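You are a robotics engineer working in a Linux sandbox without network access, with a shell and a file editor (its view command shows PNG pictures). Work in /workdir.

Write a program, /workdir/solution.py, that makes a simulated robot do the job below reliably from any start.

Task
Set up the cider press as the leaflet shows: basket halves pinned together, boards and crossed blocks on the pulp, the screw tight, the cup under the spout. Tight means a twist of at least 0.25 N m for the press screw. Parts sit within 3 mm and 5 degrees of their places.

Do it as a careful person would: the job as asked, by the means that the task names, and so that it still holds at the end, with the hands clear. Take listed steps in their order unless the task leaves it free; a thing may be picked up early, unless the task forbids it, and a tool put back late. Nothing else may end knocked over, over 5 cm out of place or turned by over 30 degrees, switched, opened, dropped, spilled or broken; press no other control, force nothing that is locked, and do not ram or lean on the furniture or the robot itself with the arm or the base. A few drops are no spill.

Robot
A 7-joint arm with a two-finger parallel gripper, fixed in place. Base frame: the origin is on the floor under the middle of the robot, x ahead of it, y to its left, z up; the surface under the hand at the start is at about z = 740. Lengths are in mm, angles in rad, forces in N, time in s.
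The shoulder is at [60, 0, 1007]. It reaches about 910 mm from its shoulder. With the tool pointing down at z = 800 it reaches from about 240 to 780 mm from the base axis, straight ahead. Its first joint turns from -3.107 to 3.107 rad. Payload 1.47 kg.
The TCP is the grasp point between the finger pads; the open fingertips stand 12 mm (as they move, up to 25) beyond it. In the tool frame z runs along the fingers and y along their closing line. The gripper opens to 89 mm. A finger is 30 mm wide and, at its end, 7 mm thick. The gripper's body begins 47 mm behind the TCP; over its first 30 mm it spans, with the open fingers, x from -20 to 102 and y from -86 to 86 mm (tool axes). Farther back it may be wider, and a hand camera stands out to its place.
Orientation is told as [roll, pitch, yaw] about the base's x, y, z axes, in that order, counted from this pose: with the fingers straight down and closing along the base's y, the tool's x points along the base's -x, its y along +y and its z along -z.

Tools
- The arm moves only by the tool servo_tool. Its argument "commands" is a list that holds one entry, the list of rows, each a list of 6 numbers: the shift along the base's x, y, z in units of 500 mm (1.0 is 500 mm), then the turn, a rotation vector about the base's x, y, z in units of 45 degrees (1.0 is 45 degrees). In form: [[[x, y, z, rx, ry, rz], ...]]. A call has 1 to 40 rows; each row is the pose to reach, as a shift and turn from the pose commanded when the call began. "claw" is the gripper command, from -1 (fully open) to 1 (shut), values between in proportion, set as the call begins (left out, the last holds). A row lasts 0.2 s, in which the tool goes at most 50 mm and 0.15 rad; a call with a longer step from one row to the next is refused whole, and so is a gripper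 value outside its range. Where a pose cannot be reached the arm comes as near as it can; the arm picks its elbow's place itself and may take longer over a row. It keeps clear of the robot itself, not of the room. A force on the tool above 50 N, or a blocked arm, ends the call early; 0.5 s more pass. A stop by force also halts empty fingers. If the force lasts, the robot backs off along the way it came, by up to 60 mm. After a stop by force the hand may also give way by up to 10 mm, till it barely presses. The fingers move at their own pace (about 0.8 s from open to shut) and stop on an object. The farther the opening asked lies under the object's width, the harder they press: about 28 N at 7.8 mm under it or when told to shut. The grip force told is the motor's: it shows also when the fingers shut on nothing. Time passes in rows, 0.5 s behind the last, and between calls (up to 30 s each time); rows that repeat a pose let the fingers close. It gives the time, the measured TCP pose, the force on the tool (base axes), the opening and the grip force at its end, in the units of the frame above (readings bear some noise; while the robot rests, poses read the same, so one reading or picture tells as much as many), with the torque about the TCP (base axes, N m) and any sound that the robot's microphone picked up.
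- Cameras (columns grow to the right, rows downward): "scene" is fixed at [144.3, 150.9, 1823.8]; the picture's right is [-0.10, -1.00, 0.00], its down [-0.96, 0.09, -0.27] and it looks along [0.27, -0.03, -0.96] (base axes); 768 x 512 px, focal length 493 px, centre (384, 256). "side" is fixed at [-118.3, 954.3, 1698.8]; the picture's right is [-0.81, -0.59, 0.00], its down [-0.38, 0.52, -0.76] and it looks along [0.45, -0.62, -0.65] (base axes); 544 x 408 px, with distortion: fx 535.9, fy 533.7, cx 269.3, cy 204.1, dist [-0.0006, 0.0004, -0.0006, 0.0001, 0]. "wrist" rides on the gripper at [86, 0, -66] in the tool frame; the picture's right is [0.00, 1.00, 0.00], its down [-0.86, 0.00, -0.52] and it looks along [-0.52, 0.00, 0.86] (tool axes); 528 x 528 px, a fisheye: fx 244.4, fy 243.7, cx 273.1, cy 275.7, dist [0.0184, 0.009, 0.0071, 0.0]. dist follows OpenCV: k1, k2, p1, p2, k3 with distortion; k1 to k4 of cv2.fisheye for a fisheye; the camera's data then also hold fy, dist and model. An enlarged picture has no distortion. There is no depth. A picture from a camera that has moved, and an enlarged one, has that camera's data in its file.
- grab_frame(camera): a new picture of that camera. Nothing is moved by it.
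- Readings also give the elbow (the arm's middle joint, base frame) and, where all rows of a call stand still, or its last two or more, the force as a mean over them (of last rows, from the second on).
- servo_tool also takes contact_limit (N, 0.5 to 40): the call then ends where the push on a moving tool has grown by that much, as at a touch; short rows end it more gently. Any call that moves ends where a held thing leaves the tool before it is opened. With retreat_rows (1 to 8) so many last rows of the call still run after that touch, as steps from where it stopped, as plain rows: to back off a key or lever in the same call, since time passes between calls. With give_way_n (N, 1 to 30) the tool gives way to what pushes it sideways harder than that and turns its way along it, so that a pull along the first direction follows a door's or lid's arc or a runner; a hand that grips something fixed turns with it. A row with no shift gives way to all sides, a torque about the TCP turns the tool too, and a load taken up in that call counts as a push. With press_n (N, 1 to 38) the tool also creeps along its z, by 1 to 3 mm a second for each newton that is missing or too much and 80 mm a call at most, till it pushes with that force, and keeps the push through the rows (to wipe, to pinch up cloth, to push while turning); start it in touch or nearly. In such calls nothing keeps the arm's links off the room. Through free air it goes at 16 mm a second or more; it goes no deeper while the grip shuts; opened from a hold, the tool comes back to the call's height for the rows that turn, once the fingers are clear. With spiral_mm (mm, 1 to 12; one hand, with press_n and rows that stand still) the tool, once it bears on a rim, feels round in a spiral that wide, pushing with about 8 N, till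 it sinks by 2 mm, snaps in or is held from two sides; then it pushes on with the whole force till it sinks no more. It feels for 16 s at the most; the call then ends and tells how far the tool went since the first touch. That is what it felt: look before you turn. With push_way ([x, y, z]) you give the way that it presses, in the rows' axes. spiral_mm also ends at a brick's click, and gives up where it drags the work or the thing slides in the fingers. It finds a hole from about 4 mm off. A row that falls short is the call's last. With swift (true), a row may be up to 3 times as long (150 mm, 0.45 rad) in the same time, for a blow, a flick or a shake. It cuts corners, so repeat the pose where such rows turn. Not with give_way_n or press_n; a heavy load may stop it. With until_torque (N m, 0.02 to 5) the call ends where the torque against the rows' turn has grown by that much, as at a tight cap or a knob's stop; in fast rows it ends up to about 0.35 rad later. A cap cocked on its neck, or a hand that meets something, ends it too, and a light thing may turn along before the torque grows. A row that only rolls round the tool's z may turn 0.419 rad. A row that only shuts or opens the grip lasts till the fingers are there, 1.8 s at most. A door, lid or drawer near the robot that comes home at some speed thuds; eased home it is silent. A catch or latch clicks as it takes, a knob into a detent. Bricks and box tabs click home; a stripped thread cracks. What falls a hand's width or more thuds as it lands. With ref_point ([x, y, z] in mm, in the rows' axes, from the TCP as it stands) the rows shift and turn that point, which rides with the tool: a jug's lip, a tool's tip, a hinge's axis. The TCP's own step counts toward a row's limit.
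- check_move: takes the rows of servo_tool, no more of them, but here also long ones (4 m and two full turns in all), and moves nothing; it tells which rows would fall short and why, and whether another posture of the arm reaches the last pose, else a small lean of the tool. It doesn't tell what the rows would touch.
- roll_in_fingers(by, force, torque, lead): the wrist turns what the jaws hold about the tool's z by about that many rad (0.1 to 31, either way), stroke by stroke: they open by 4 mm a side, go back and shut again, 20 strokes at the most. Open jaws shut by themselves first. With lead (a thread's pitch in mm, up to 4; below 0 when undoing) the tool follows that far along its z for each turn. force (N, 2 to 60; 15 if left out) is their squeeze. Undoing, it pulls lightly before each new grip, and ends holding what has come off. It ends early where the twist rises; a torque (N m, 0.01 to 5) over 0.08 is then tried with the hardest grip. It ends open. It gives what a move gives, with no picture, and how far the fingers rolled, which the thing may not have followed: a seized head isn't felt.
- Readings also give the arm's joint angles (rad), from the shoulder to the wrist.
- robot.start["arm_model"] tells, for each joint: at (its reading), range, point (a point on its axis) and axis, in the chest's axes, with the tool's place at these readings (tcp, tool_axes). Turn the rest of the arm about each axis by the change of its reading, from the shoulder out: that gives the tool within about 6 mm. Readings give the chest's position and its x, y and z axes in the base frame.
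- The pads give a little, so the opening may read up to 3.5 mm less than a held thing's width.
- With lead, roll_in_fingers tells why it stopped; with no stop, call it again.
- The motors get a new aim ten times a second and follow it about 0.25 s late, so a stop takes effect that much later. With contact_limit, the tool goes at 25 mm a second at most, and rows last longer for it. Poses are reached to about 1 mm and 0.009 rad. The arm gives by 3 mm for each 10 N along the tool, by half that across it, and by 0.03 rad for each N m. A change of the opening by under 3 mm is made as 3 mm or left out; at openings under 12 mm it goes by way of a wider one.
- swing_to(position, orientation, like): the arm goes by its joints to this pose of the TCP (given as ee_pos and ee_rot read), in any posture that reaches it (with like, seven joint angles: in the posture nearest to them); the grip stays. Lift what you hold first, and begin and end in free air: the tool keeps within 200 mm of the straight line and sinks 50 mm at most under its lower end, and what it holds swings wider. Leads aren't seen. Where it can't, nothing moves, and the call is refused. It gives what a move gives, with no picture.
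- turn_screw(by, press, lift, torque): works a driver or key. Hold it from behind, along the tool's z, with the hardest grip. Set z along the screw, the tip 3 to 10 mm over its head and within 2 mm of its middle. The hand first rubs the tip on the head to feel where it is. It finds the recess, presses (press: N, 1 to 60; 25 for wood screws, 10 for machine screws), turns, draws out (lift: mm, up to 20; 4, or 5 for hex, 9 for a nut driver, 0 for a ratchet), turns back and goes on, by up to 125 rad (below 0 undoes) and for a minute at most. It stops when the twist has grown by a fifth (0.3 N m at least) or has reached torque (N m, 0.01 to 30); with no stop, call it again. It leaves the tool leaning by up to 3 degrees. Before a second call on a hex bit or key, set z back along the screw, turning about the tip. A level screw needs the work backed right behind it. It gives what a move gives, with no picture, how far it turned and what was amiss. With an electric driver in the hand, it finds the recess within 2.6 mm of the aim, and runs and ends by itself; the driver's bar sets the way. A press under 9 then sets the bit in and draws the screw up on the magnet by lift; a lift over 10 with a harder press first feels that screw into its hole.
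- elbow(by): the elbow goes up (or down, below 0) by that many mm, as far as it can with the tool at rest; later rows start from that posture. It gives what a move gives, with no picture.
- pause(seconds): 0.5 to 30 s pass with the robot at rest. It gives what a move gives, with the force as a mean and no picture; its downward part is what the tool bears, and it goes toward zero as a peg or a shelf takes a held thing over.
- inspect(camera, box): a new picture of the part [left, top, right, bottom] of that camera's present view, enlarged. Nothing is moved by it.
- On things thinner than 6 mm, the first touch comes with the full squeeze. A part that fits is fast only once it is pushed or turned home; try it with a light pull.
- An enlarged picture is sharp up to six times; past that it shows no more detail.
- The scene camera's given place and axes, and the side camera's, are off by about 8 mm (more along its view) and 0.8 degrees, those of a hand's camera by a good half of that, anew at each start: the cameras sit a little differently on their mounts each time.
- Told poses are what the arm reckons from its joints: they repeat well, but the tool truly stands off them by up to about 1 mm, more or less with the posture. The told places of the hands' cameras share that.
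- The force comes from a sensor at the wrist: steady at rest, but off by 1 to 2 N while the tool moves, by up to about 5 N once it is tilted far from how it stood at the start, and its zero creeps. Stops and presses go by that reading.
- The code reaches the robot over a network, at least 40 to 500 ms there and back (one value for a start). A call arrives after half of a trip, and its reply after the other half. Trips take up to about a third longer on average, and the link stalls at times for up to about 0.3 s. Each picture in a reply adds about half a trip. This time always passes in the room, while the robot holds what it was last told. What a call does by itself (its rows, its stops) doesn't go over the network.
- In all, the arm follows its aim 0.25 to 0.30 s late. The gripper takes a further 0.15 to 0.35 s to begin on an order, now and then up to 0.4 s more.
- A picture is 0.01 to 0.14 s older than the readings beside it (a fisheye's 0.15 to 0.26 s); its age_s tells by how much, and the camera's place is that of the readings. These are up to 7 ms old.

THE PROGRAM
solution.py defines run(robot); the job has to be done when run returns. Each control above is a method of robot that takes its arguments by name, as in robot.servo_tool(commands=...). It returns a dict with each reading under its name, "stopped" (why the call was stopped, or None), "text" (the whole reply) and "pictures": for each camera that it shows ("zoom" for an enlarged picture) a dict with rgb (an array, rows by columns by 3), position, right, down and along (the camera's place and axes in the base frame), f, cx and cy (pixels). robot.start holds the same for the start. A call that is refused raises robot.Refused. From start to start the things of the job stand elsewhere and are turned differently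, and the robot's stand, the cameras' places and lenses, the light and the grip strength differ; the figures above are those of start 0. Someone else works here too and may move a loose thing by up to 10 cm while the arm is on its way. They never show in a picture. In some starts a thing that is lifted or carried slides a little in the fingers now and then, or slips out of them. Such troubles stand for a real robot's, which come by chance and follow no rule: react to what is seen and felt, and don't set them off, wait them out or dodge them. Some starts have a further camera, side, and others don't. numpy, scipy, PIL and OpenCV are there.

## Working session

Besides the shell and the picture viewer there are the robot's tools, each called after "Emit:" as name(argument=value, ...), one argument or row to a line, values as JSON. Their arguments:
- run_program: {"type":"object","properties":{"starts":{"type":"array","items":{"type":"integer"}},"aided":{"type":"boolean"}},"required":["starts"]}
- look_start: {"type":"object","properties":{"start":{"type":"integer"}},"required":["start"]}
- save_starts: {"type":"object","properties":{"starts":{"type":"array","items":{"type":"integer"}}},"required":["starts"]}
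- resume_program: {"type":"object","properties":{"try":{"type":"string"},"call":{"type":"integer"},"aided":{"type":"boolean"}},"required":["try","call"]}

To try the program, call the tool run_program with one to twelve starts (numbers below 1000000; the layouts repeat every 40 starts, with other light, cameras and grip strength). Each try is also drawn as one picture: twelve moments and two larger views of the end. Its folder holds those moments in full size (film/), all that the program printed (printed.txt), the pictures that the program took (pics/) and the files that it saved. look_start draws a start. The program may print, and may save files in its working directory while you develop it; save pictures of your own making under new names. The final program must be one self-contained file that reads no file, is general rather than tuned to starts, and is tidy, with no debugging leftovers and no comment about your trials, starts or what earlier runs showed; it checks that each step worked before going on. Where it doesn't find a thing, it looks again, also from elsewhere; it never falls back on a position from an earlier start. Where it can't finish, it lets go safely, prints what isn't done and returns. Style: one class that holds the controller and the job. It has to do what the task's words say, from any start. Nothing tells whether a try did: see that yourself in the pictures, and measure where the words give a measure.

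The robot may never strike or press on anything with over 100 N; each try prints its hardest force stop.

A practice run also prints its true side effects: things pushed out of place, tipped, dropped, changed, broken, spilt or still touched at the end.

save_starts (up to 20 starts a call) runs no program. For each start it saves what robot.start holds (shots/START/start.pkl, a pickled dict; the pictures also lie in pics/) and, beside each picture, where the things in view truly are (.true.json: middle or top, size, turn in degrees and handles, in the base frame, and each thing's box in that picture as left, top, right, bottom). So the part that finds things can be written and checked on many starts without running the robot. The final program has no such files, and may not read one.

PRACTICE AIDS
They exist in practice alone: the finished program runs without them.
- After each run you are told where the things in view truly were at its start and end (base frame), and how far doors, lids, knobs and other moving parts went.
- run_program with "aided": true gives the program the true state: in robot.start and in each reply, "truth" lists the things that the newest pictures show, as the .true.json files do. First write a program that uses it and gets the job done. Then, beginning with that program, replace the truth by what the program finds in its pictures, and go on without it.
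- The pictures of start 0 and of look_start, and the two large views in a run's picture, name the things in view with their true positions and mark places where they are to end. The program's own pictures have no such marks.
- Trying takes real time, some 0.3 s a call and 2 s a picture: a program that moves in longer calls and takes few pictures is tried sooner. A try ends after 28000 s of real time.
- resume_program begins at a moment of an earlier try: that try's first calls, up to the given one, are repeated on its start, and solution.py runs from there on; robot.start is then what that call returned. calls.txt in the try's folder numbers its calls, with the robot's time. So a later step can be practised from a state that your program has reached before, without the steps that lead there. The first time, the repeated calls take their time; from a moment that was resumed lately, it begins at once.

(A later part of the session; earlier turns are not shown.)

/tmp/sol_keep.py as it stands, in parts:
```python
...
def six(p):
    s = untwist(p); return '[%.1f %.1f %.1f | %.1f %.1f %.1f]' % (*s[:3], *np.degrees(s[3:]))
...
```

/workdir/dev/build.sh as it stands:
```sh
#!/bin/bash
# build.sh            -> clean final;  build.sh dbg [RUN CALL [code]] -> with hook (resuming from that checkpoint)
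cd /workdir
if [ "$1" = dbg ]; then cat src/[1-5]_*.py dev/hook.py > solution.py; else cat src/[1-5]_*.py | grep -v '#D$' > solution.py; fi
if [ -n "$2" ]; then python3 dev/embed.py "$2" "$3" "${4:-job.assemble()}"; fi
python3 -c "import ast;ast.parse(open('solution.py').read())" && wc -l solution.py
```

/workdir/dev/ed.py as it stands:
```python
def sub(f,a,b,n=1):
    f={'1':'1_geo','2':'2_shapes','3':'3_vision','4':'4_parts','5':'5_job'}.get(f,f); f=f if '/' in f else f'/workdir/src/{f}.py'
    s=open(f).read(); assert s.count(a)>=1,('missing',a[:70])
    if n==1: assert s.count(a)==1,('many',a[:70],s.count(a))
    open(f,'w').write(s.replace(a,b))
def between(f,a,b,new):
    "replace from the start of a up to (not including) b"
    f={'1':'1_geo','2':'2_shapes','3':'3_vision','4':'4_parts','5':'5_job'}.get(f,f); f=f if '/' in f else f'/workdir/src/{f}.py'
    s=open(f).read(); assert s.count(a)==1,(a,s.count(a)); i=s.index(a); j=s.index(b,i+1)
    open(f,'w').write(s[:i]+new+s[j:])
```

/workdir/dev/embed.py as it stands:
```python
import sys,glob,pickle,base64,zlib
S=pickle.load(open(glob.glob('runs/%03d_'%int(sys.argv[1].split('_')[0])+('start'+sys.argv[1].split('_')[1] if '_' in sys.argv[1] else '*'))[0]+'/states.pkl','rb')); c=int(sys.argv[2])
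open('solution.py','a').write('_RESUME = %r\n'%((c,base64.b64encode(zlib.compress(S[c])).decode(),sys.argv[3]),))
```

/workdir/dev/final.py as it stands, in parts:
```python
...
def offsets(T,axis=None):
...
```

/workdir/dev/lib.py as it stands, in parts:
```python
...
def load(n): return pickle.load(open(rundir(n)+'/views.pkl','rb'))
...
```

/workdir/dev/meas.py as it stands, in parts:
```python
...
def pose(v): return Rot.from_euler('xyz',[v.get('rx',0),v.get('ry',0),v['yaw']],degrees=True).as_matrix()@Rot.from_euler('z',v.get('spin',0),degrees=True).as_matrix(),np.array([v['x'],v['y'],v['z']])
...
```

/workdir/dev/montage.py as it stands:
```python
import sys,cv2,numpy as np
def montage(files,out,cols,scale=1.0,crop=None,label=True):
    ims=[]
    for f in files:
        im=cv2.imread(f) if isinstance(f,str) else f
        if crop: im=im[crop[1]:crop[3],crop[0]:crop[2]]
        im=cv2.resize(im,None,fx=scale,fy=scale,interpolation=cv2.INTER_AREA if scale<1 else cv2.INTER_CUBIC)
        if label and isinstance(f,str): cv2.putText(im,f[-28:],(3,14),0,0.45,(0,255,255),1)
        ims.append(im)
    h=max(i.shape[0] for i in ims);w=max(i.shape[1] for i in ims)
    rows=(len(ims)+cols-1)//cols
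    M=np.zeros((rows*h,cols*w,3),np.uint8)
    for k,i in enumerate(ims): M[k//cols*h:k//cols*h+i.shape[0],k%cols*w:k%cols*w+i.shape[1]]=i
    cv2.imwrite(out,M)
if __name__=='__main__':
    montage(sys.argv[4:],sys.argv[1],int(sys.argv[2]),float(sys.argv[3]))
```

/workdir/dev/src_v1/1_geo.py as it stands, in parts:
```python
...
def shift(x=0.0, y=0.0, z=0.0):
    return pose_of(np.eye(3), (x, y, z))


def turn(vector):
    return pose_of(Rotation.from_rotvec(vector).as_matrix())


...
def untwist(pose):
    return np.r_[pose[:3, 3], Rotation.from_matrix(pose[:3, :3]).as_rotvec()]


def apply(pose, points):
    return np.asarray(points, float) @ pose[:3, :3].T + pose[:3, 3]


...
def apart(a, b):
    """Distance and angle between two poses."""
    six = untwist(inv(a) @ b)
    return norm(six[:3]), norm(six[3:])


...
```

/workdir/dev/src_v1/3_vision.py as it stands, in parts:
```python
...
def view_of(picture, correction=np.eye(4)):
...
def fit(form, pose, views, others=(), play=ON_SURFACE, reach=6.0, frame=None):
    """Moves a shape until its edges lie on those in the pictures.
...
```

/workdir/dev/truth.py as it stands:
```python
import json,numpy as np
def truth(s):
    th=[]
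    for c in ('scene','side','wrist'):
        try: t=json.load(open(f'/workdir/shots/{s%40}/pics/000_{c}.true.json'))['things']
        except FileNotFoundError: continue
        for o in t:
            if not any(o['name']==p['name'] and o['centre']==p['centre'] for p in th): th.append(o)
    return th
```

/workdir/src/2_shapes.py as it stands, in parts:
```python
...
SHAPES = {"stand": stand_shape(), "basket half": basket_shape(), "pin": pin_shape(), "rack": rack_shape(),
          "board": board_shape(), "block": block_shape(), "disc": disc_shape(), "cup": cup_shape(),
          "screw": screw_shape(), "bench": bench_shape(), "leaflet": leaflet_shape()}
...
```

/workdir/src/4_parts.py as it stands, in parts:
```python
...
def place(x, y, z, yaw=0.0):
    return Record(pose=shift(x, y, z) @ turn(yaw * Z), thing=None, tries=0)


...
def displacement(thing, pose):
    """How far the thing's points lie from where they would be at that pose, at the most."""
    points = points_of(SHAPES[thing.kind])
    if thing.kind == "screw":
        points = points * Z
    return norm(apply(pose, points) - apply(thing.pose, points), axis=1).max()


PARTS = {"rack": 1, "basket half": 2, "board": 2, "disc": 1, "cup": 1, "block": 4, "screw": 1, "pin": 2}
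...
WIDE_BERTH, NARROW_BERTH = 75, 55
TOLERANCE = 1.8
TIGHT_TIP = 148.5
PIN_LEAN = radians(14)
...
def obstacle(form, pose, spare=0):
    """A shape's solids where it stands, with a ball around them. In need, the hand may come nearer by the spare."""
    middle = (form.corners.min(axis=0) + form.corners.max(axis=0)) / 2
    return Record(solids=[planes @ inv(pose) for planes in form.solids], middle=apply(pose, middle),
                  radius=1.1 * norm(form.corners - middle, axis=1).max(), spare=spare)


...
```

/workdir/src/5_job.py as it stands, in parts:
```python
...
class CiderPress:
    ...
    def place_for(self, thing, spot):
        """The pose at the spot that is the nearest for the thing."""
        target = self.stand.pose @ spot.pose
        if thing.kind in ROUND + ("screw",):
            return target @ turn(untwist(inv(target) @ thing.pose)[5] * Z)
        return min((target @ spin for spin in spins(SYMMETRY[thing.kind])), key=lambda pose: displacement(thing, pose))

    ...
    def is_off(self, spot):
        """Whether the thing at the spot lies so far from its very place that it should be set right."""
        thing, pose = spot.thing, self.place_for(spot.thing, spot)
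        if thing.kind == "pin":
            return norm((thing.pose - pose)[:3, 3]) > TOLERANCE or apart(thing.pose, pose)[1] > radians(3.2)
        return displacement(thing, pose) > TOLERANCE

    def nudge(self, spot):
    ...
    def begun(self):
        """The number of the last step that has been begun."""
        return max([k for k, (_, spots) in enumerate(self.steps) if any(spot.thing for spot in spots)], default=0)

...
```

```bash
cd /workdir/dev; export OMP_NUM_THREADS=1; cat > /tmp/p.py <<'E'
import sys; from final import *
N=dict(S='press stand',H='basket half',B='pressing board',K='pressing block',D='thrust disc',P='locking pin',C='juice cup',W='press screw')
print(MID['basket half'],MID['board'],MID['pin'])
import collections; A=collections.defaultdict(list)
for fn in ['end39.txt','end42.txt','end43.txt','end45.txt']:
  for line in open(fn):
    if ':' not in line: continue
    s,rest=line.split(':'); T=[]
    for item in rest.split(';'):
        k,*v=item.split(); v=list(map(float,v)); T.append(dict(name=N[k],centre=np.array(v[:3]),yaw=v[3],tilt=0))
    o=offsets(T)
    if s in('265','264'): print(s,[(x[0][:3],np.round(x[1],1).tolist()) for x in o])
    for i,x in enumerate(o):
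        if x[1] is not None and norm(x[1][:2])<10: A[(i,x[0])].append(x[1])
for k,v in A.items(): print(k,len(v),np.mean(v,0).round(2),np.std(v,0).round(2),np.abs(v).max(0).round(1))
E
PYTHONPATH=.:$PYTHONPATH python3 /tmp/p.py
```

```text
(38.5, 0, 55) (31, 0, 13) (0, 0, 2)
264 [('bas', [-2.5, -0.0, 0.0]), ('bas', [-0.5, 1.0, 0.0]), ('pin', [-1.0, 0.0, 0.0]), ('pin', [-1.0, -1.0, 0.0]), ('boa', [-1.0, -2.0, 0.0]), ('boa', [-2.0, -1.0, 0.0]), ('blo', [-1.0, 0.0, 0.0]), ('blo', [-1.0, 0.0, 0.0]), ('blo', [0.0, 0.0, 0.0]), ('blo', [0.0, -2.0, 0.0]), ('dis', [-1.0, -1.0, 0.0]), ('scr', [0.0, 0.0, -13.5]), ('cup', [-1.0, -1.0, 0.0])]
265 [('bas', [-1.7, -2.6, -0.0]), ('bas', [0.1, -1.0, -0.0]), ('pin', [-1.5, -1.6, -0.0]), ('pin', [0.9, -2.2, -0.0]), ('boa', [-1.1, -1.0, -0.0]), ('boa', [-0.3, -0.7, -0.0]), ('blo', [-0.5, -1.4, -0.0]), ('blo', [-1.0, -1.2, -0.0]), ('blo', [-1.3, -1.0, -0.0]), ('blo', [-1.1, -0.6, -0.0]), ('dis', [-1.2, -1.3, -0.0]), ('scr', [-0.1, -0.4, -13.5]), ('cup', [-1.7, -1.0, -0.0])]
(0, 'basket half') 47 [-1.03 -0.21  0.  ] [0.62 0.83 0.  ] [2.5 2.6 0. ]
(1, 'basket half') 47 [ 0.41 -0.02  0.  ] [0.6  0.74 0.  ] [1.9 2.  0. ]
(2, 'pin') 47 [-0.54  0.15  0.  ] [0.73 0.83 0.  ] [2. 2. 0.]
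(3, 'pin') 47 [ 0.11 -0.28  0.  ] [0.81 0.78 0.  ] [1.9 2.2 0. ]
(4, 'board') 47 [ 0.1  -0.05  0.  ] [0.8  0.58 0.  ] [1.8 2.  0. ]
(5, 'board') 47 [-0.51 -0.01  0.  ] [0.89 0.74 0.  ] [2.7 2.  0. ]
(6, 'block') 47 [-0.34 -0.2   0.  ] [0.64 0.72 0.  ] [1.6 2.  0. ]
(7, 'block') 47 [-0.3  -0.12  0.  ] [0.71 0.58 0.  ] [1.6 1.4 0. ]
(8, 'block') 47 [-0.1   0.03  0.  ] [0.74 0.8  0.  ] [1.4 2.  0. ]
(9, 'block') 47 [-0.12 -0.15  0.  ] [0.68 0.71 0.  ] [1.2 2.  0. ]
(10, 'disc') 47 [-0.09 -0.08  0.  ] [0.65 0.65 0.  ] [1.7 2.  0. ]
(11, 'screw') 47 [  0.05  -0.07 -13.5 ] [0.29 0.41 0.  ] [ 1.   1.  13.5]
(12, 'cup') 47 [-0.02 -0.39  0.  ] [0.82 0.91 0.  ] [1.8 3.  0. ]
```

```bash
cd /workdir; grep -c . runs/045_start265/calls.txt; ls runs/045_start265/pics | grep zoom.png | tr '\n' ' ' | cut -c1-1200; echo; cat runs/045_start265/pics/502_zoom.json | head -c 700; echo; grep -n "def view_of" -A22 src/3_vision.py; sed -n 253,276p src/5_job.py; sed -n 391,403p src/5_job.py; sed -n 632,645p src/5_job.py; sed -n 1025,1141p src/5_job.py
```

```text
449
007_zoom.png 010_zoom.png 014_zoom.png 018_zoom.png 021_zoom.png 025_zoom.png 026_zoom.png 027_zoom.png 028_zoom.png 029_zoom.png 031_zoom.png 032_zoom.png 039_zoom.png 040_zoom.png 041_zoom.png 042_zoom.png 052_zoom.png 053_zoom.png 054_zoom.png 061_zoom.png 062_zoom.png 063_zoom.png 064_zoom.png 065_zoom.png 066_zoom.png 071_zoom.png 073_zoom.png 076_zoom.png 077_zoom.png 079_zoom.png 085_zoom.png 087_zoom.png 091_zoom.png 095_zoom.png 098_zoom.png 101_zoom.png 107_zoom.png 114_zoom.png 121_zoom.png 123_zoom.png 126_zoom.png 130_zoom.png 134_zoom.png 136_zoom.png 142_zoom.png 149_zoom.png 155_zoom.png 158_zoom.png 161_zoom.png 166_zoom.png 169_zoom.png 170_zoom.png 177_zoom.png 186_zoom.png 191_zoom.png 193_zoom.png 197_zoom.png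 200_zoom.png 203_zoom.png 204_zoom.png 211_zoom.png 218_zoom.png 223_zoom.png 225_zoom.png 229_zoom.png 232_zoom.png 235_zoom.png 238_zoom.png 245_zoom.png 252_zoom.png 254_zoom.png 259_zoom.png 260_zoom.png 264_zoom.png 272_zoom.png 274_zoom.png 277_zoom.png 281_zoom.png 284_zoom.png 286_zoom.png 293_zoom.png 300_zoom.png 302_zoom.png 305_zoom.png 310_zoom.png 313_zoom.png 315_zoom.png 321_zoom.png 326_zoom.png 329_zoom.png 332_zoom.png 335_zoom.png 338_

{"position": [545.9, 200.2, 1189.2], "right": [0.3795, -0.9252, 0.0006], "down": [-0.9252, -0.3795, -0.0039], "along": [0.0039, 0.0009, -1.0], "f": 573.5, "cx": 246.7, "cy": 254.0, "age_s": 0.218}
13:def view_of(picture, correction=np.eye(4)):
14-    axes = Rotation.from_matrix(np.array([picture[k] for k in ("right", "down", "along")]).T).as_matrix()
15-    told = pose_of(axes, picture["position"])
16-    rgb = picture["rgb"].astype(np.float32)
17-    logs = np.log(cv2.GaussianBlur(rgb, (0, 0), 0.7) + 5)
18-    tones = np.dstack([logs[..., 1], logs[..., 0] - logs[..., 2], logs[..., 0] - logs[..., 1]])
19-    return Record(told=told, pose=told @ correction, focal=np.array([picture["f"], picture.get("fy", picture["f"])]),
20-                  centre=np.array([picture["cx"], picture["cy"]]), size=np.array(rgb.shape[1::-1]),
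21-                  fisheye=picture["dist"] if picture.get("model") == "fisheye" else None,
22-                  image=np.sqrt(rgb + 10), blurred={}, tones=tones, grey=grey_of(tones),
23-                  hand=[], hand_corners=[], tiles={})
24-
25-
26-def grey_of(tones):
27-    """Brightness, warmth and redness of the plain grey things in a picture."""
28-    flat = tones[::4, ::4].reshape(-1, 3)
29-    flat = flat[(flat[:, 0] > 3.8) & (flat[:, 0] < 5.05) & (flat[:, 1] < 0.15) & (flat[:, 1] > -0.45)]
30-    return np.median(flat, axis=0) if len(flat) > 200 else np.array([4.6, -0.08, -0.03])
31-
32-
33-def project(view, points):
34-    local = (points - view.pose[:3, 3]) @ view.pose[:3, :3]
35-    if view.fisheye is None:
    def picture(self, corners=None):
        """A view from the hand camera, enlarged to the corners where they are given."""
        if corners is None:
            view = view_of(self.robot.grab_frame(camera="wrist")["pictures"]["wrist"], self.correction)
            self.lens.grey = view.grey
        else:
            reply = self.robot.inspect(camera="wrist", box=np.ravel(corners).tolist())
            view = view_of(reply["pictures"]["zoom"], self.correction)
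            view.grey = self.lens.grey
        self.tool = view.told @ inv(CAMERA_MOUNT)
        hand = hand_shape(round(self.gap))
        view.hand = [planes @ inv(self.tool) for planes in hand.solids]
        view.hand_corners = [apply(self.tool, corners) for corners in hand.boxes]
        keep(self, view)  #D
        return view

    def look_at(self, points):
        """A view from the hand camera, enlarged around the points."""
        corners = self.frame_around(points)
        return self.picture(corners if np.diff(corners, axis=0).min() > 25 else None)

    def look(self, *things):
        return self.look_at(np.vstack([extent(thing) for thing in things]))

    def refit(self, kind, pose, views, reach=6.0, without=(), rise=0.02, shapes=SHAPES):
        """Fits a thing that rests on something, whose height is known to within the rise."""
        tip = 5e-5 if pose[2, 2] > 0.999 else 0.05 * rise
        play, frame = [30, 30, rise, tip, tip, 5e-5 if kind in ROUND and abs(pose[2, 2]) > 0.99 else 0.5], None
        if kind == "screw" and abs(pose[2, 2]) < 0.6:
            play = [20, 0.5, 20, 0.3, 0.01, 0.2]
            frame = pose @ shift(z=110) @ turn((np.arctan2(*pose[2, 1::-1]) - pi / 2) * Z)
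        turns = {"screw": [-pi / 9, pi / 9], "pin": [-0.06, 0.06] * int(upright(pose)),
                 "basket half": [-STAVE_PITCH, STAVE_PITCH] * int(upright(pose) and pose[2, 3] < BENCH_Z + 10)}
        return self.best_fit(shapes[kind], [pose @ turn(angle * Z) for angle in [0, *turns.get(kind, [])]], views,
                             0.08 * (kind == "basket half"), others=self.solids(pose, without), play=np.array(play),
                             reach=reach, frame=frame)

    def fit_stand(self, view):
        found = fit(SHAPES["stand"], self.stand.pose, [view], self.solids(self.stand.pose, [self.stand]), reach=5)  #D
        dbg("   press", round(found.quality, 2), found.count, six(inv(self.stand.pose) @ found.pose))  #D
        return found  #D
        return fit(SHAPES["stand"], self.stand.pose, [view], self.solids(self.stand.pose, [self.stand]), reach=5)

    def check_stand(self, view):
        """Where the view shows the stand, which has to be where it was thought to be."""
        found = self.fit_stand(view)
        way, angle = apart(found.pose, self.stand.pose)
        if found.count > 120 and (found.quality < 0.4 or way > 4 or angle > 0.035):
            raise Setback("the press is not where it was")
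        return found.pose

    def carry(self, poses, step, limit):
        """Takes the held thing through these poses, as far as it gets without a touch."""
        tools = [self.tool, *[pose @ inv(self.held.in_hand) for pose in poses]]
        return self.follow(paced(tools, step) + tools[-1:], contact_limit=limit)

    def lower(self, plan, attempt):
        """Brings the held thing in along its way and down onto its place."""
        aside = (self.stand.pose @ plan.spot.pose if plan.spot else self.stand.pose)[:3, :3] @ SEARCH[attempt]
        poses = [shift(*way + aside) @ plan.target for way in [*plan.ways, -0.8 * Z]]
        second = min(1, len(plan.ways) - 1)
        self.carry(poses[second:second + 1], 8, 5)
        self.track_held()
        self.carry(poses[second:], 2, 3.5)

    def tip_in(self, plan, attempt):
        """Tips a basket half, so that its middle comes down well inside the lugs and its ends pass over the ribs.

        Then it is drawn out against the lugs, which centre it, and set upright.
        """
        def tipped(outward, height, lean):
            return plan.target @ shift(72 + outward, 0, height) @ turn(lean * Y) @ shift(-72)

        aside = shift(*1.5 * SEARCH[attempt])
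        self.carry([shift(z=8) @ plan.thing.pose, tipped(0, 15, HALF_LEAN)], 5, 6)
        if self.carry([pose @ aside for pose in (tipped(-3, 12, HALF_LEAN), tipped(-3, 1, HALF_LEAN))], 2, 6) \
                or (plan.thing.pose - tipped(0, 4, HALF_LEAN))[2, 3] < 0:
            self.carry([tipped(3, 1, HALF_LEAN) @ aside], 2, 5)
            self.carry([tipped(2.5, 1, 0) @ aside, tipped(0, 1, 0) @ aside, tipped(0, -0.8, 0) @ aside], 2, 5)
        dbg("   tipped", six(inv(plan.target) @ plan.thing.pose))  #D

    def insert_pin(self, plan, attempt):
        """Leans the pin, so that the prong under the camera goes in first and draws its eye to the right distance.

        Once it is down, the pin is moved to its very place within the play of the eyes.
        """
        target, near, pin = plan.target, prong_side(plan.grip), plan.thing
        lifted = shift(z=max(0, 38 + (target - pin.pose)[2, 3])) @ pin.pose
        self.carry([lifted, target @ shift(*-26 * unit((plan.grip.tool @ CAMERA_MOUNT)[:2, 3]), 42)], 8, 5)
        self.track_held()
        view = self.look_at(apply(target, list(product((-22, 22), (-34, 34), (-31, 22)))))
        eyes = []
        for half in (spot.thing for spot in self.spots("basket half")):
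            eye = min(EYES, key=lambda eye: norm(apply(half.pose, eye) - target[:3, 3]))
            found = fit(SHAPES[half.kind], half.pose, [view], self.solids(half.pose, [half]), AT_JOINT, 3,
                        shift(*apply(half.pose, eye)))
            dbg("   half", round(found.edges, 2), round(found.colour, 2), found.count, apply(found.pose, eye) - apply(half.pose, eye))  #D
            eyes.append(apply(inv(target) @ (found.pose if found.quality > 0.4 else half.pose), eye))
        back, front = sorted(eyes, key=lambda eye: eye[1])
        plan.target = target @ shift(*(back + front)[:2] / 2) @ turn(np.arctan2(*(front - back)[:2] * [-1, 1]) * Z)
        half_span = norm(front - back) / 2
        dbg("   eyes", back, front)  #D
        target = plan.target @ shift(*SEARCH[attempt] * 0.8)

        def prong(side, height, lean):
            return target @ shift(0, side * half_span, height) @ turn(-near * lean * X) @ shift(0, -side * 12, 24)

        if self.carry([prong(near, 12, PIN_LEAN), prong(near, 6, PIN_LEAN)], 8, 4) and \
                self.carry([prong(near, -2, PIN_LEAN), prong(-near, 24 * np.sin(PIN_LEAN) - 2, PIN_LEAN),
                            prong(-near, -2, 0), prong(-near, -5, 0)], 1.5, 4):
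            self.carry([prong(-near, -25.5, 0) @ shift(y=near * np.clip(half_span - 12, -0.5, 0.5))], 3, 6)
        if (pin.pose - target)[2, 3] < 2:
            plan.target = self.place_for(pin, plan.spot)
            self.carry([shift(z=(pin.pose - plan.target)[2, 3] + 0.8) @ plan.target], 1, 6)

    def put(self, plan):
        """Sets the held thing down at its target, and lets go once it is down."""
        thing, start = plan.thing, shift(*plan.ways[0]) @ plan.target
        if displacement(thing, start) > 20:
            self.travel(start @ inv(thing.in_hand))
            self.track_held()
            if plan.spot:
                self.check_stand(self.picture())
        if plan.spot:
            plan.spot.tries += 1
        inserting = thing.kind if plan.spot and not plan.nudging else None
        for attempt in range(len(SEARCH)):
            if inserting == "pin":
                self.insert_pin(plan, attempt)
            elif inserting == "basket half" and attempt:
                self.tip_in(plan, attempt)
            else:
                self.lower(plan, attempt)
            self.track_held()
            short = (thing.pose - plan.target)[2, 3]
            dbg("   short", round(short, 1), self.force, err(thing))  #D
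            if short < (3 if plan.spot and thing.kind != "screw" else 4.5) and displacement(thing, plan.target) < 12:
                break
        else:
            if short < 20:  # it is in part way, and has to come out as it went in
                self.carry([shift(*way) @ thing.pose for way in plan.ways[::-1]], 8, 10)
            raise Setback(f"the {thing.kind} did not go down into its place")
        self.release(plan.grip.opening - 3)
        rest = self.place_for(thing, plan.spot) if plan.spot else plan.target
        thing.pose = pose_of(rest[:3, :3], [*thing.pose[:2, 3], rest[2, 3]])
        if plan.spot:
            plan.spot.thing = thing
        self.line(shift(z=45) @ self.tool if plan.spot else self.tool @ shift(z=-60), 10)

    def release(self, opening):
        self.held = None
        self.set_opening(opening)

    def carry_out(self, plan):
        dbg("grip", plan.thing.kind, six(plan.grip.tool @ TOOL_DOWN), plan.grip.opening, plan.cost, "to", six(plan.spot.pose if plan.spot else plan.target), "NUDGE %.1f" % displacement(plan.thing, plan.target) if len(plan.ways) == 1 and plan.thing.kind != "pin" else "")  #D
        self.moves += 1
        if self.moves > 60:
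            raise Setback("the parts have been moved too often")
        self.failed_grips.append((plan.thing.kind, plan.grip.tool))
        self.take(plan)
        self.put(plan)
        self.failed_grips.pop()
        self.cramped = False
        if plan.spot:
            self.review()
        else:
            self.track(plan.thing, self.look(plan.thing))
```

```bash
cd /workdir/dev; export OMP_NUM_THREADS=1; cat > /tmp/p.py <<'E'
from lib import *
import json
from PIL import Image
def pic(run,name):
    d=json.load(open(f'{run}/pics/{name}.json')); d['rgb']=np.array(Image.open(f'{run}/pics/{name}.png').convert('RGB')); return view_of(d)
run='/workdir/runs/045_start265'
S=shift(536,196,740)@turn(radians(-175)*Z)@shift(-30)
names=[f.split('/')[-1][:-5] for f in sorted(glob.glob(run+'/pics/*zoom.json'))]
tops=[n for n in names if (lambda d: d['along'][2]<-0.9999 and norm(np.subtract(d['position'],[545.9,200.2,1189.2]))<3)(json.load(open(f'{run}/pics/{n}.json')))]
print(tops)
ims=[]
for n in tops:
    v=pic(run,n); v.grey=np.array([4.6,-0.08,-0.03])
    w=[f.split('/')[-1][:-5] for f in sorted(glob.glob(run+'/pics/*wrist.json')) if f.split('/')[-1]<n][-1]
    v.grey=pic(run,w).grey
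    hs=[S@place(0,0,84,a).pose for a in (0,pi)]
    oth=[p for h in hs for p in obstacle(SHAPES['basket half'],h).solids]
    s=fit(SHAPES['stand'],S,[v],oth,reach=6)
    out=[]
    for a in (0,pi):
        h=s.pose@place(0,0,84,a).pose
        f=fit(SHAPES['basket half'],h,[v],obstacle(SHAPES['stand'],s.pose).solids,play=np.array([30,30,.02,5e-5,5e-5,.5]),reach=4)
        out.append((np.round(apply(inv(s.pose)@f.pose,np.array([38.5,0,55]))[:2],1),round(np.degrees(untwist(inv(h)@f.pose)[5]),1),round(f.quality,2)))
    print(n,round(s.quality,2),six(inv(S)@s.pose),out)
E
PYTHONPATH=.:$PYTHONPATH python3 /tmp/p.py
```

```text
['114_zoom', '149_zoom', '186_zoom', '218_zoom', '245_zoom', '264_zoom', '293_zoom', '321_zoom', '347_zoom', '376_zoom', '403_zoom', '431_zoom', '460_zoom', '476_zoom', '502_zoom']
114_zoom 0.49 [-5.1 -0.9 -0.0 | 0.0 0.0 0.2] [(array([40.7, -2.6]), np.float64(-0.1), np.float64(0.59)), (array([-34.7,  -0.1]), np.float64(-0.5), np.float64(0.13))]
149_zoom 0.5 [-5.3 -1.0 -0.0 | 0.0 0.0 0.2] [(array([40.8, -2.6]), np.float64(-0.1), np.float64(0.64)), (array([-37.3,  -0.3]), np.float64(0.2), np.float64(0.66))]
186_zoom 0.48 [-5.2 -1.0 -0.0 | 0.0 0.0 0.1] [(array([40.1, -2.3]), np.float64(0.2), np.float64(0.53)), (array([-36.8,  -1.1]), np.float64(-0.3), np.float64(0.63))]
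218_zoom 0.5 [-5.0 -0.9 -0.0 | -0.0 0.0 0.2] [(array([39.3, -1.5]), np.float64(-0.6), np.float64(0.43)), (array([-36.8,  -0.7]), np.float64(-0.3), np.float64(0.59))]
245_zoom 0.5 [-5.1 -1.2 -0.0 | 0.0 0.0 0.2] [(array([39.5, -1.8]), np.float64(-0.6), np.float64(0.4)), (array([-36.7,  -1. ]), np.float64(-0.7), np.float64(0.57))]
264_zoom 0.51 [-4.8 -1.3 -0.0 | -0.0 0.0 0.2] [(array([39.1, -1.5]), np.float64(-0.7), np.float64(0.4)), (array([-36.9,  -0.7]), np.float64(-0.4), np.float64(0.62))]
293_zoom 0.44 [-5.2 -1.0 -0.0 | -0.0 -0.0 0.2] [(array([39.3, -1.5]), np.float64(-0.7), np.float64(0.43)), (array([-36.6,  -1.3]), np.float64(-0.9), np.float64(0.56))]
321_zoom 0.46 [-5.5 -0.9 -0.0 | -0.0 0.0 0.2] [(array([39.4, -1.7]), np.float64(-0.7), np.float64(0.38)), (array([-36.3,  -1.4]), np.float64(-1.2), np.float64(0.51))]
347_zoom 0.52 [-4.9 -1.1 -0.0 | -0.0 0.0 0.2] [(array([39.2, -1.3]), np.float64(-0.7), np.float64(0.43)), (array([-36.4,  -1.2]), np.float64(-1.2), np.float64(0.49))]
376_zoom 0.49 [-5.0 -1.2 -0.0 | -0.0 0.0 0.1] [(array([39.1, -1.9]), np.float64(-0.7), np.float64(0.4)), (array([-36.8,  -0.6]), np.float64(-0.3), np.float64(0.56))]
403_zoom 0.45 [-5.2 -1.0 -0.0 | -0.0 0.0 0.2] [(array([39.3, -1.8]), np.float64(-0.7), np.float64(0.4)), (array([-36.4,  -1.4]), np.float64(-1.2), np.float64(0.49))]
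431_zoom 0.48 [-5.0 -1.2 -0.0 | -0.0 0.0 0.2] [(array([39.6, -2. ]), np.float64(-0.4), np.float64(0.44)), (array([-36.4,  -1.2]), np.float64(-1.3), np.float64(0.5))]
460_zoom 0.41 [-5.3 -0.9 -0.0 | -0.0 0.0 0.1] [(array([39.4, -1.5]), np.float64(-0.7), np.float64(0.43)), (array([-36.6,  -1.1]), np.float64(-0.8), np.float64(0.54))]
476_zoom 0.42 [-5.2 -0.9 -0.0 | -0.0 0.0 0.1] [(array([39.8, -2.5]), np.float64(-0.3), np.float64(0.48)), (array([-36.6,  -0.9]), np.float64(-0.6), np.float64(0.53))]
502_zoom 0.28 [-4.6 -1.3 -0.0 | 0.0 -0.0 -0.1] [(array([39.3, -2.1]), np.float64(-0.1), np.float64(0.52)), (array([-37. ,  -0.6]), np.float64(-0.3), np.float64(0.56))]
```

```bash
cd /workdir; grep -h "NUDGE" runs/0{35,38,39,42}_*/dbg.txt | awk '{print $3,$NF}' | sort | awk '{a[$1]=a[$1]" "$2} END{for(k in a) print k, a[k]}'; cd dev; export OMP_NUM_THREADS=1; cat > /tmp/p.py <<'E'
from lib import *
import collections
R=collections.defaultdict(list)
for d in sorted(glob.glob('/workdir/runs/039_*')+glob.glob('/workdir/runs/042_*')+glob.glob('/workdir/runs/038_*')+glob.glob('/workdir/runs/035_*')):
    n=d.split('/')[-1]; n=n[:3]+'_'+n.split('start')[1]
    S=pickle.load(open(d+'/states.pkl','rb')); seen=set()
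    for c in sorted(S):
        job=CiderPress.__new__(CiderPress); job.__dict__.update(pickle.loads(S[c])[0])
        if not getattr(job,'stand',None): continue
        b=job.begun()
        for k,(kind,spots) in enumerate(job.steps):
            if k==b and all(s.thing for s in spots) and kind!='screw':
                R[(n,k)]=[(kind,displacement(s.thing,job.place_for(s.thing,s))) for s in spots]
K=collections.defaultdict(list)
for v in R.values():
    for kind,x in v: K[kind].append(x)
for k,v in K.items(): print(k,len(v),np.percentile(v,[50,75,90,95,100]).round(2),'>1.3:',np.mean(np.array(v)>1.3).round(2),'>1.5:',np.mean(np.array(v)>1.5).round(2))
E
PYTHONPATH=.:$PYTHONPATH python3 /tmp/p.py
```

```text
basket  1.8 1.9 2.1 2.2 2.5
board  2.0 2.2 2.2 2.2 2.3 2.4 2.6 3.6
block  1.8 1.8 1.8 1.8 1.9 1.9 2.0 2.0 2.0 2.0 2.1 2.1 2.1 2.2 2.4 2.6 3.6
cup  2.6
disc  1.8
basket half 94 [0.87 1.08 1.37 1.5  1.75] >1.3: 0.15 >1.5: 0.05
pin 94 [0.95 1.23 1.64 1.81 2.04] >1.3: 0.2 >1.5: 0.15
board 94 [1.07 1.39 1.57 1.62 1.76] >1.3: 0.34 >1.5: 0.14
block 186 [0.86 1.23 1.47 1.59 1.79] >1.3: 0.2 >1.5: 0.09
disc 46 [0.64 0.89 1.3  1.38 1.65] >1.3: 0.11 >1.5: 0.02
cup 46 [0.73 0.99 1.23 1.4  1.49] >1.3: 0.09 >1.5: 0.0
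```

```bash
cd /workdir; grep -n "TOLERANCE" src/*.py; cat > /tmp/e.py <<'E'
from ed import *
sub('4',"TOLERANCE = 1.8\n","# How far from its place a part may be seen to lie before it is set right.\nTOLERANCE = {**dict.fromkeys(PARTS, 1.8), \"basket half\": 1.4, \"cup\": 1.4}\n")
sub('5',"""        thing, pose = spot.thing, self.place_for(spot.thing, spot)
        if thing.kind == "pin":
            return norm((thing.pose - pose)[:3, 3]) > TOLERANCE or apart(thing.pose, pose)[1] > radians(3.2)
        return displacement(thing, pose) > TOLERANCE
""","""        thing, pose = spot.thing, self.place_for(spot.thing, spot)
        if thing.kind == "pin":
            return norm((thing.pose - pose)[:3, 3]) > TOLERANCE["pin"] or apart(thing.pose, pose)[1] > radians(3.2)
        return displacement(thing, pose) > TOLERANCE[thing.kind]
""")
E
cd dev; PYTHONPATH=.:$PYTHONPATH python3 /tmp/e.py; cd ..; grep -n "TOLERANCE" src/*.py; grep -h -A14 "grip basket.*NUDGE" runs/0{35,38,39,42}_*/dbg.txt | grep -E "NUDGE|review|short" | cut -c1-170
```

```text
src/4_parts.py:181:TOLERANCE = 1.8
src/5_job.py:836:            return norm((thing.pose - pose)[:3, 3]) > TOLERANCE or apart(thing.pose, pose)[1] > radians(3.2)
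src/5_job.py:837:        return displacement(thing, pose) > TOLERANCE
src/4_parts.py:182:TOLERANCE = {**dict.fromkeys(PARTS, 1.8), "basket half": 1.4, "cup": 1.4}
src/5_job.py:836:            return norm((thing.pose - pose)[:3, 3]) > TOLERANCE["pin"] or apart(thing.pose, pose)[1] > radians(3.2)
src/5_job.py:837:        return displacement(thing, pose) > TOLERANCE[thing.kind]
 69 grip basket half [66.8 0.0 108.9 | -0.0 -0.0 -90.0] 24 1.0 to [-0.2 0.0 84.0 | 0.0 0.0 0.0] NUDGE 2.1
 84    short 0.9 [ 0.4  0.4 -0.1] E(-0.8 0.9 0.7) z84.9
 91    review basket half 0.84 286 [0.7 -0.2 0.0 | -0.0 -0.0 0.0] E(-1.4 1.0 0.0) z84.0
193 grip basket half [63.7 -20.3 108.9 | 0.0 -0.0 72.3] 24 1.18 to [0.2 0.0 84.0 | 0.0 0.0 180.0] NUDGE 1.8
208    short 0.0 [-0.2  0.   1.1] E(1.1 -0.2 0.0) z84.1
215    review basket half 0.8 284 [-0.0 -0.1 0.0 | -0.0 0.0 -0.0] E(0.1 -0.1 0.0) z84.0
215    review basket half 0.79 435 [-0.8 -0.5 0.0 | -0.0 0.0 -0.2] E(0.3 -0.7 0.0) z84.0
101 grip basket half [66.8 0.0 108.9 | -0.0 -0.0 -90.0] 24 1.0 to [-0.2 0.0 84.0 | 0.0 0.0 0.0] NUDGE 1.9
116    short 1.1 [-0.3 -1.   2. ] E(-0.9 1.4 0.9) z85.1
124    review basket half 0.8 265 [0.1 -0.3 0.0 | -0.0 0.0 -0.1] E(-1.1 1.8 -0.0) z84.0
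124    review basket half 0.75 436 [-0.0 0.0 0.0 | -0.0 0.0 -0.0] E(0.4 1.8 -0.0) z84.0
196 grip basket half [66.8 0.0 108.9 | -0.0 -0.0 -90.0] 24 1.0 to [0.2 0.0 84.0 | 0.0 0.0 180.0] NUDGE 2.5
210    short 1.2 [ 0.8 -0.3  0.9] @(543 149 880)
216    review basket half 0.78 303 [-0.0 0.0 0.0 | -0.0 0.0 -0.0] @(466 150 879)
216    review basket half 0.83 416 [0.7 1.2 0.0 | -0.0 0.0 -0.2] @(543 149 879)
 94 grip basket half [66.8 0.0 108.9 | -0.0 -0.0 -90.0] 24 1.0 to [-0.2 0.0 84.0 | 0.0 0.0 0.0] NUDGE 2.2
108    short 0.7 [ 0.5  0.3 -0.3] @(566 122 880)
114    review basket half 0.79 420 [0.2 0.2 0.0 | -0.0 0.0 0.2] @(566 122 879)
```

```bash
cd /workdir; dev/build.sh; cp solution.py dev/final_v4.py; python3 /tmp/u.py; awk 'length>120' solution.py | wc -l; grep -c "dbg\|#D" solution.py; diff dev/final_v3.py solution.py
```

```text
2143 solution.py
once: ['__init__']
attrs never read: set()
best_put {'path'}
[]
0
0
812c812,813
< TOLERANCE = 1.8
---
> # How far from its place a part may be seen to lie before it is set right.
> TOLERANCE = {**dict.fromkeys(PARTS, 1.8), "basket half": 1.4, "cup": 1.4}
1707,1708c1708,1709
<             return norm((thing.pose - pose)[:3, 3]) > TOLERANCE or apart(thing.pose, pose)[1] > radians(3.2)
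<         return displacement(thing, pose) > TOLERANCE
---
>             return norm((thing.pose - pose)[:3, 3]) > TOLERANCE["pin"] or apart(thing.pose, pose)[1] > radians(3.2)
>         return displacement(thing, pose) > TOLERANCE[thing.kind]
```

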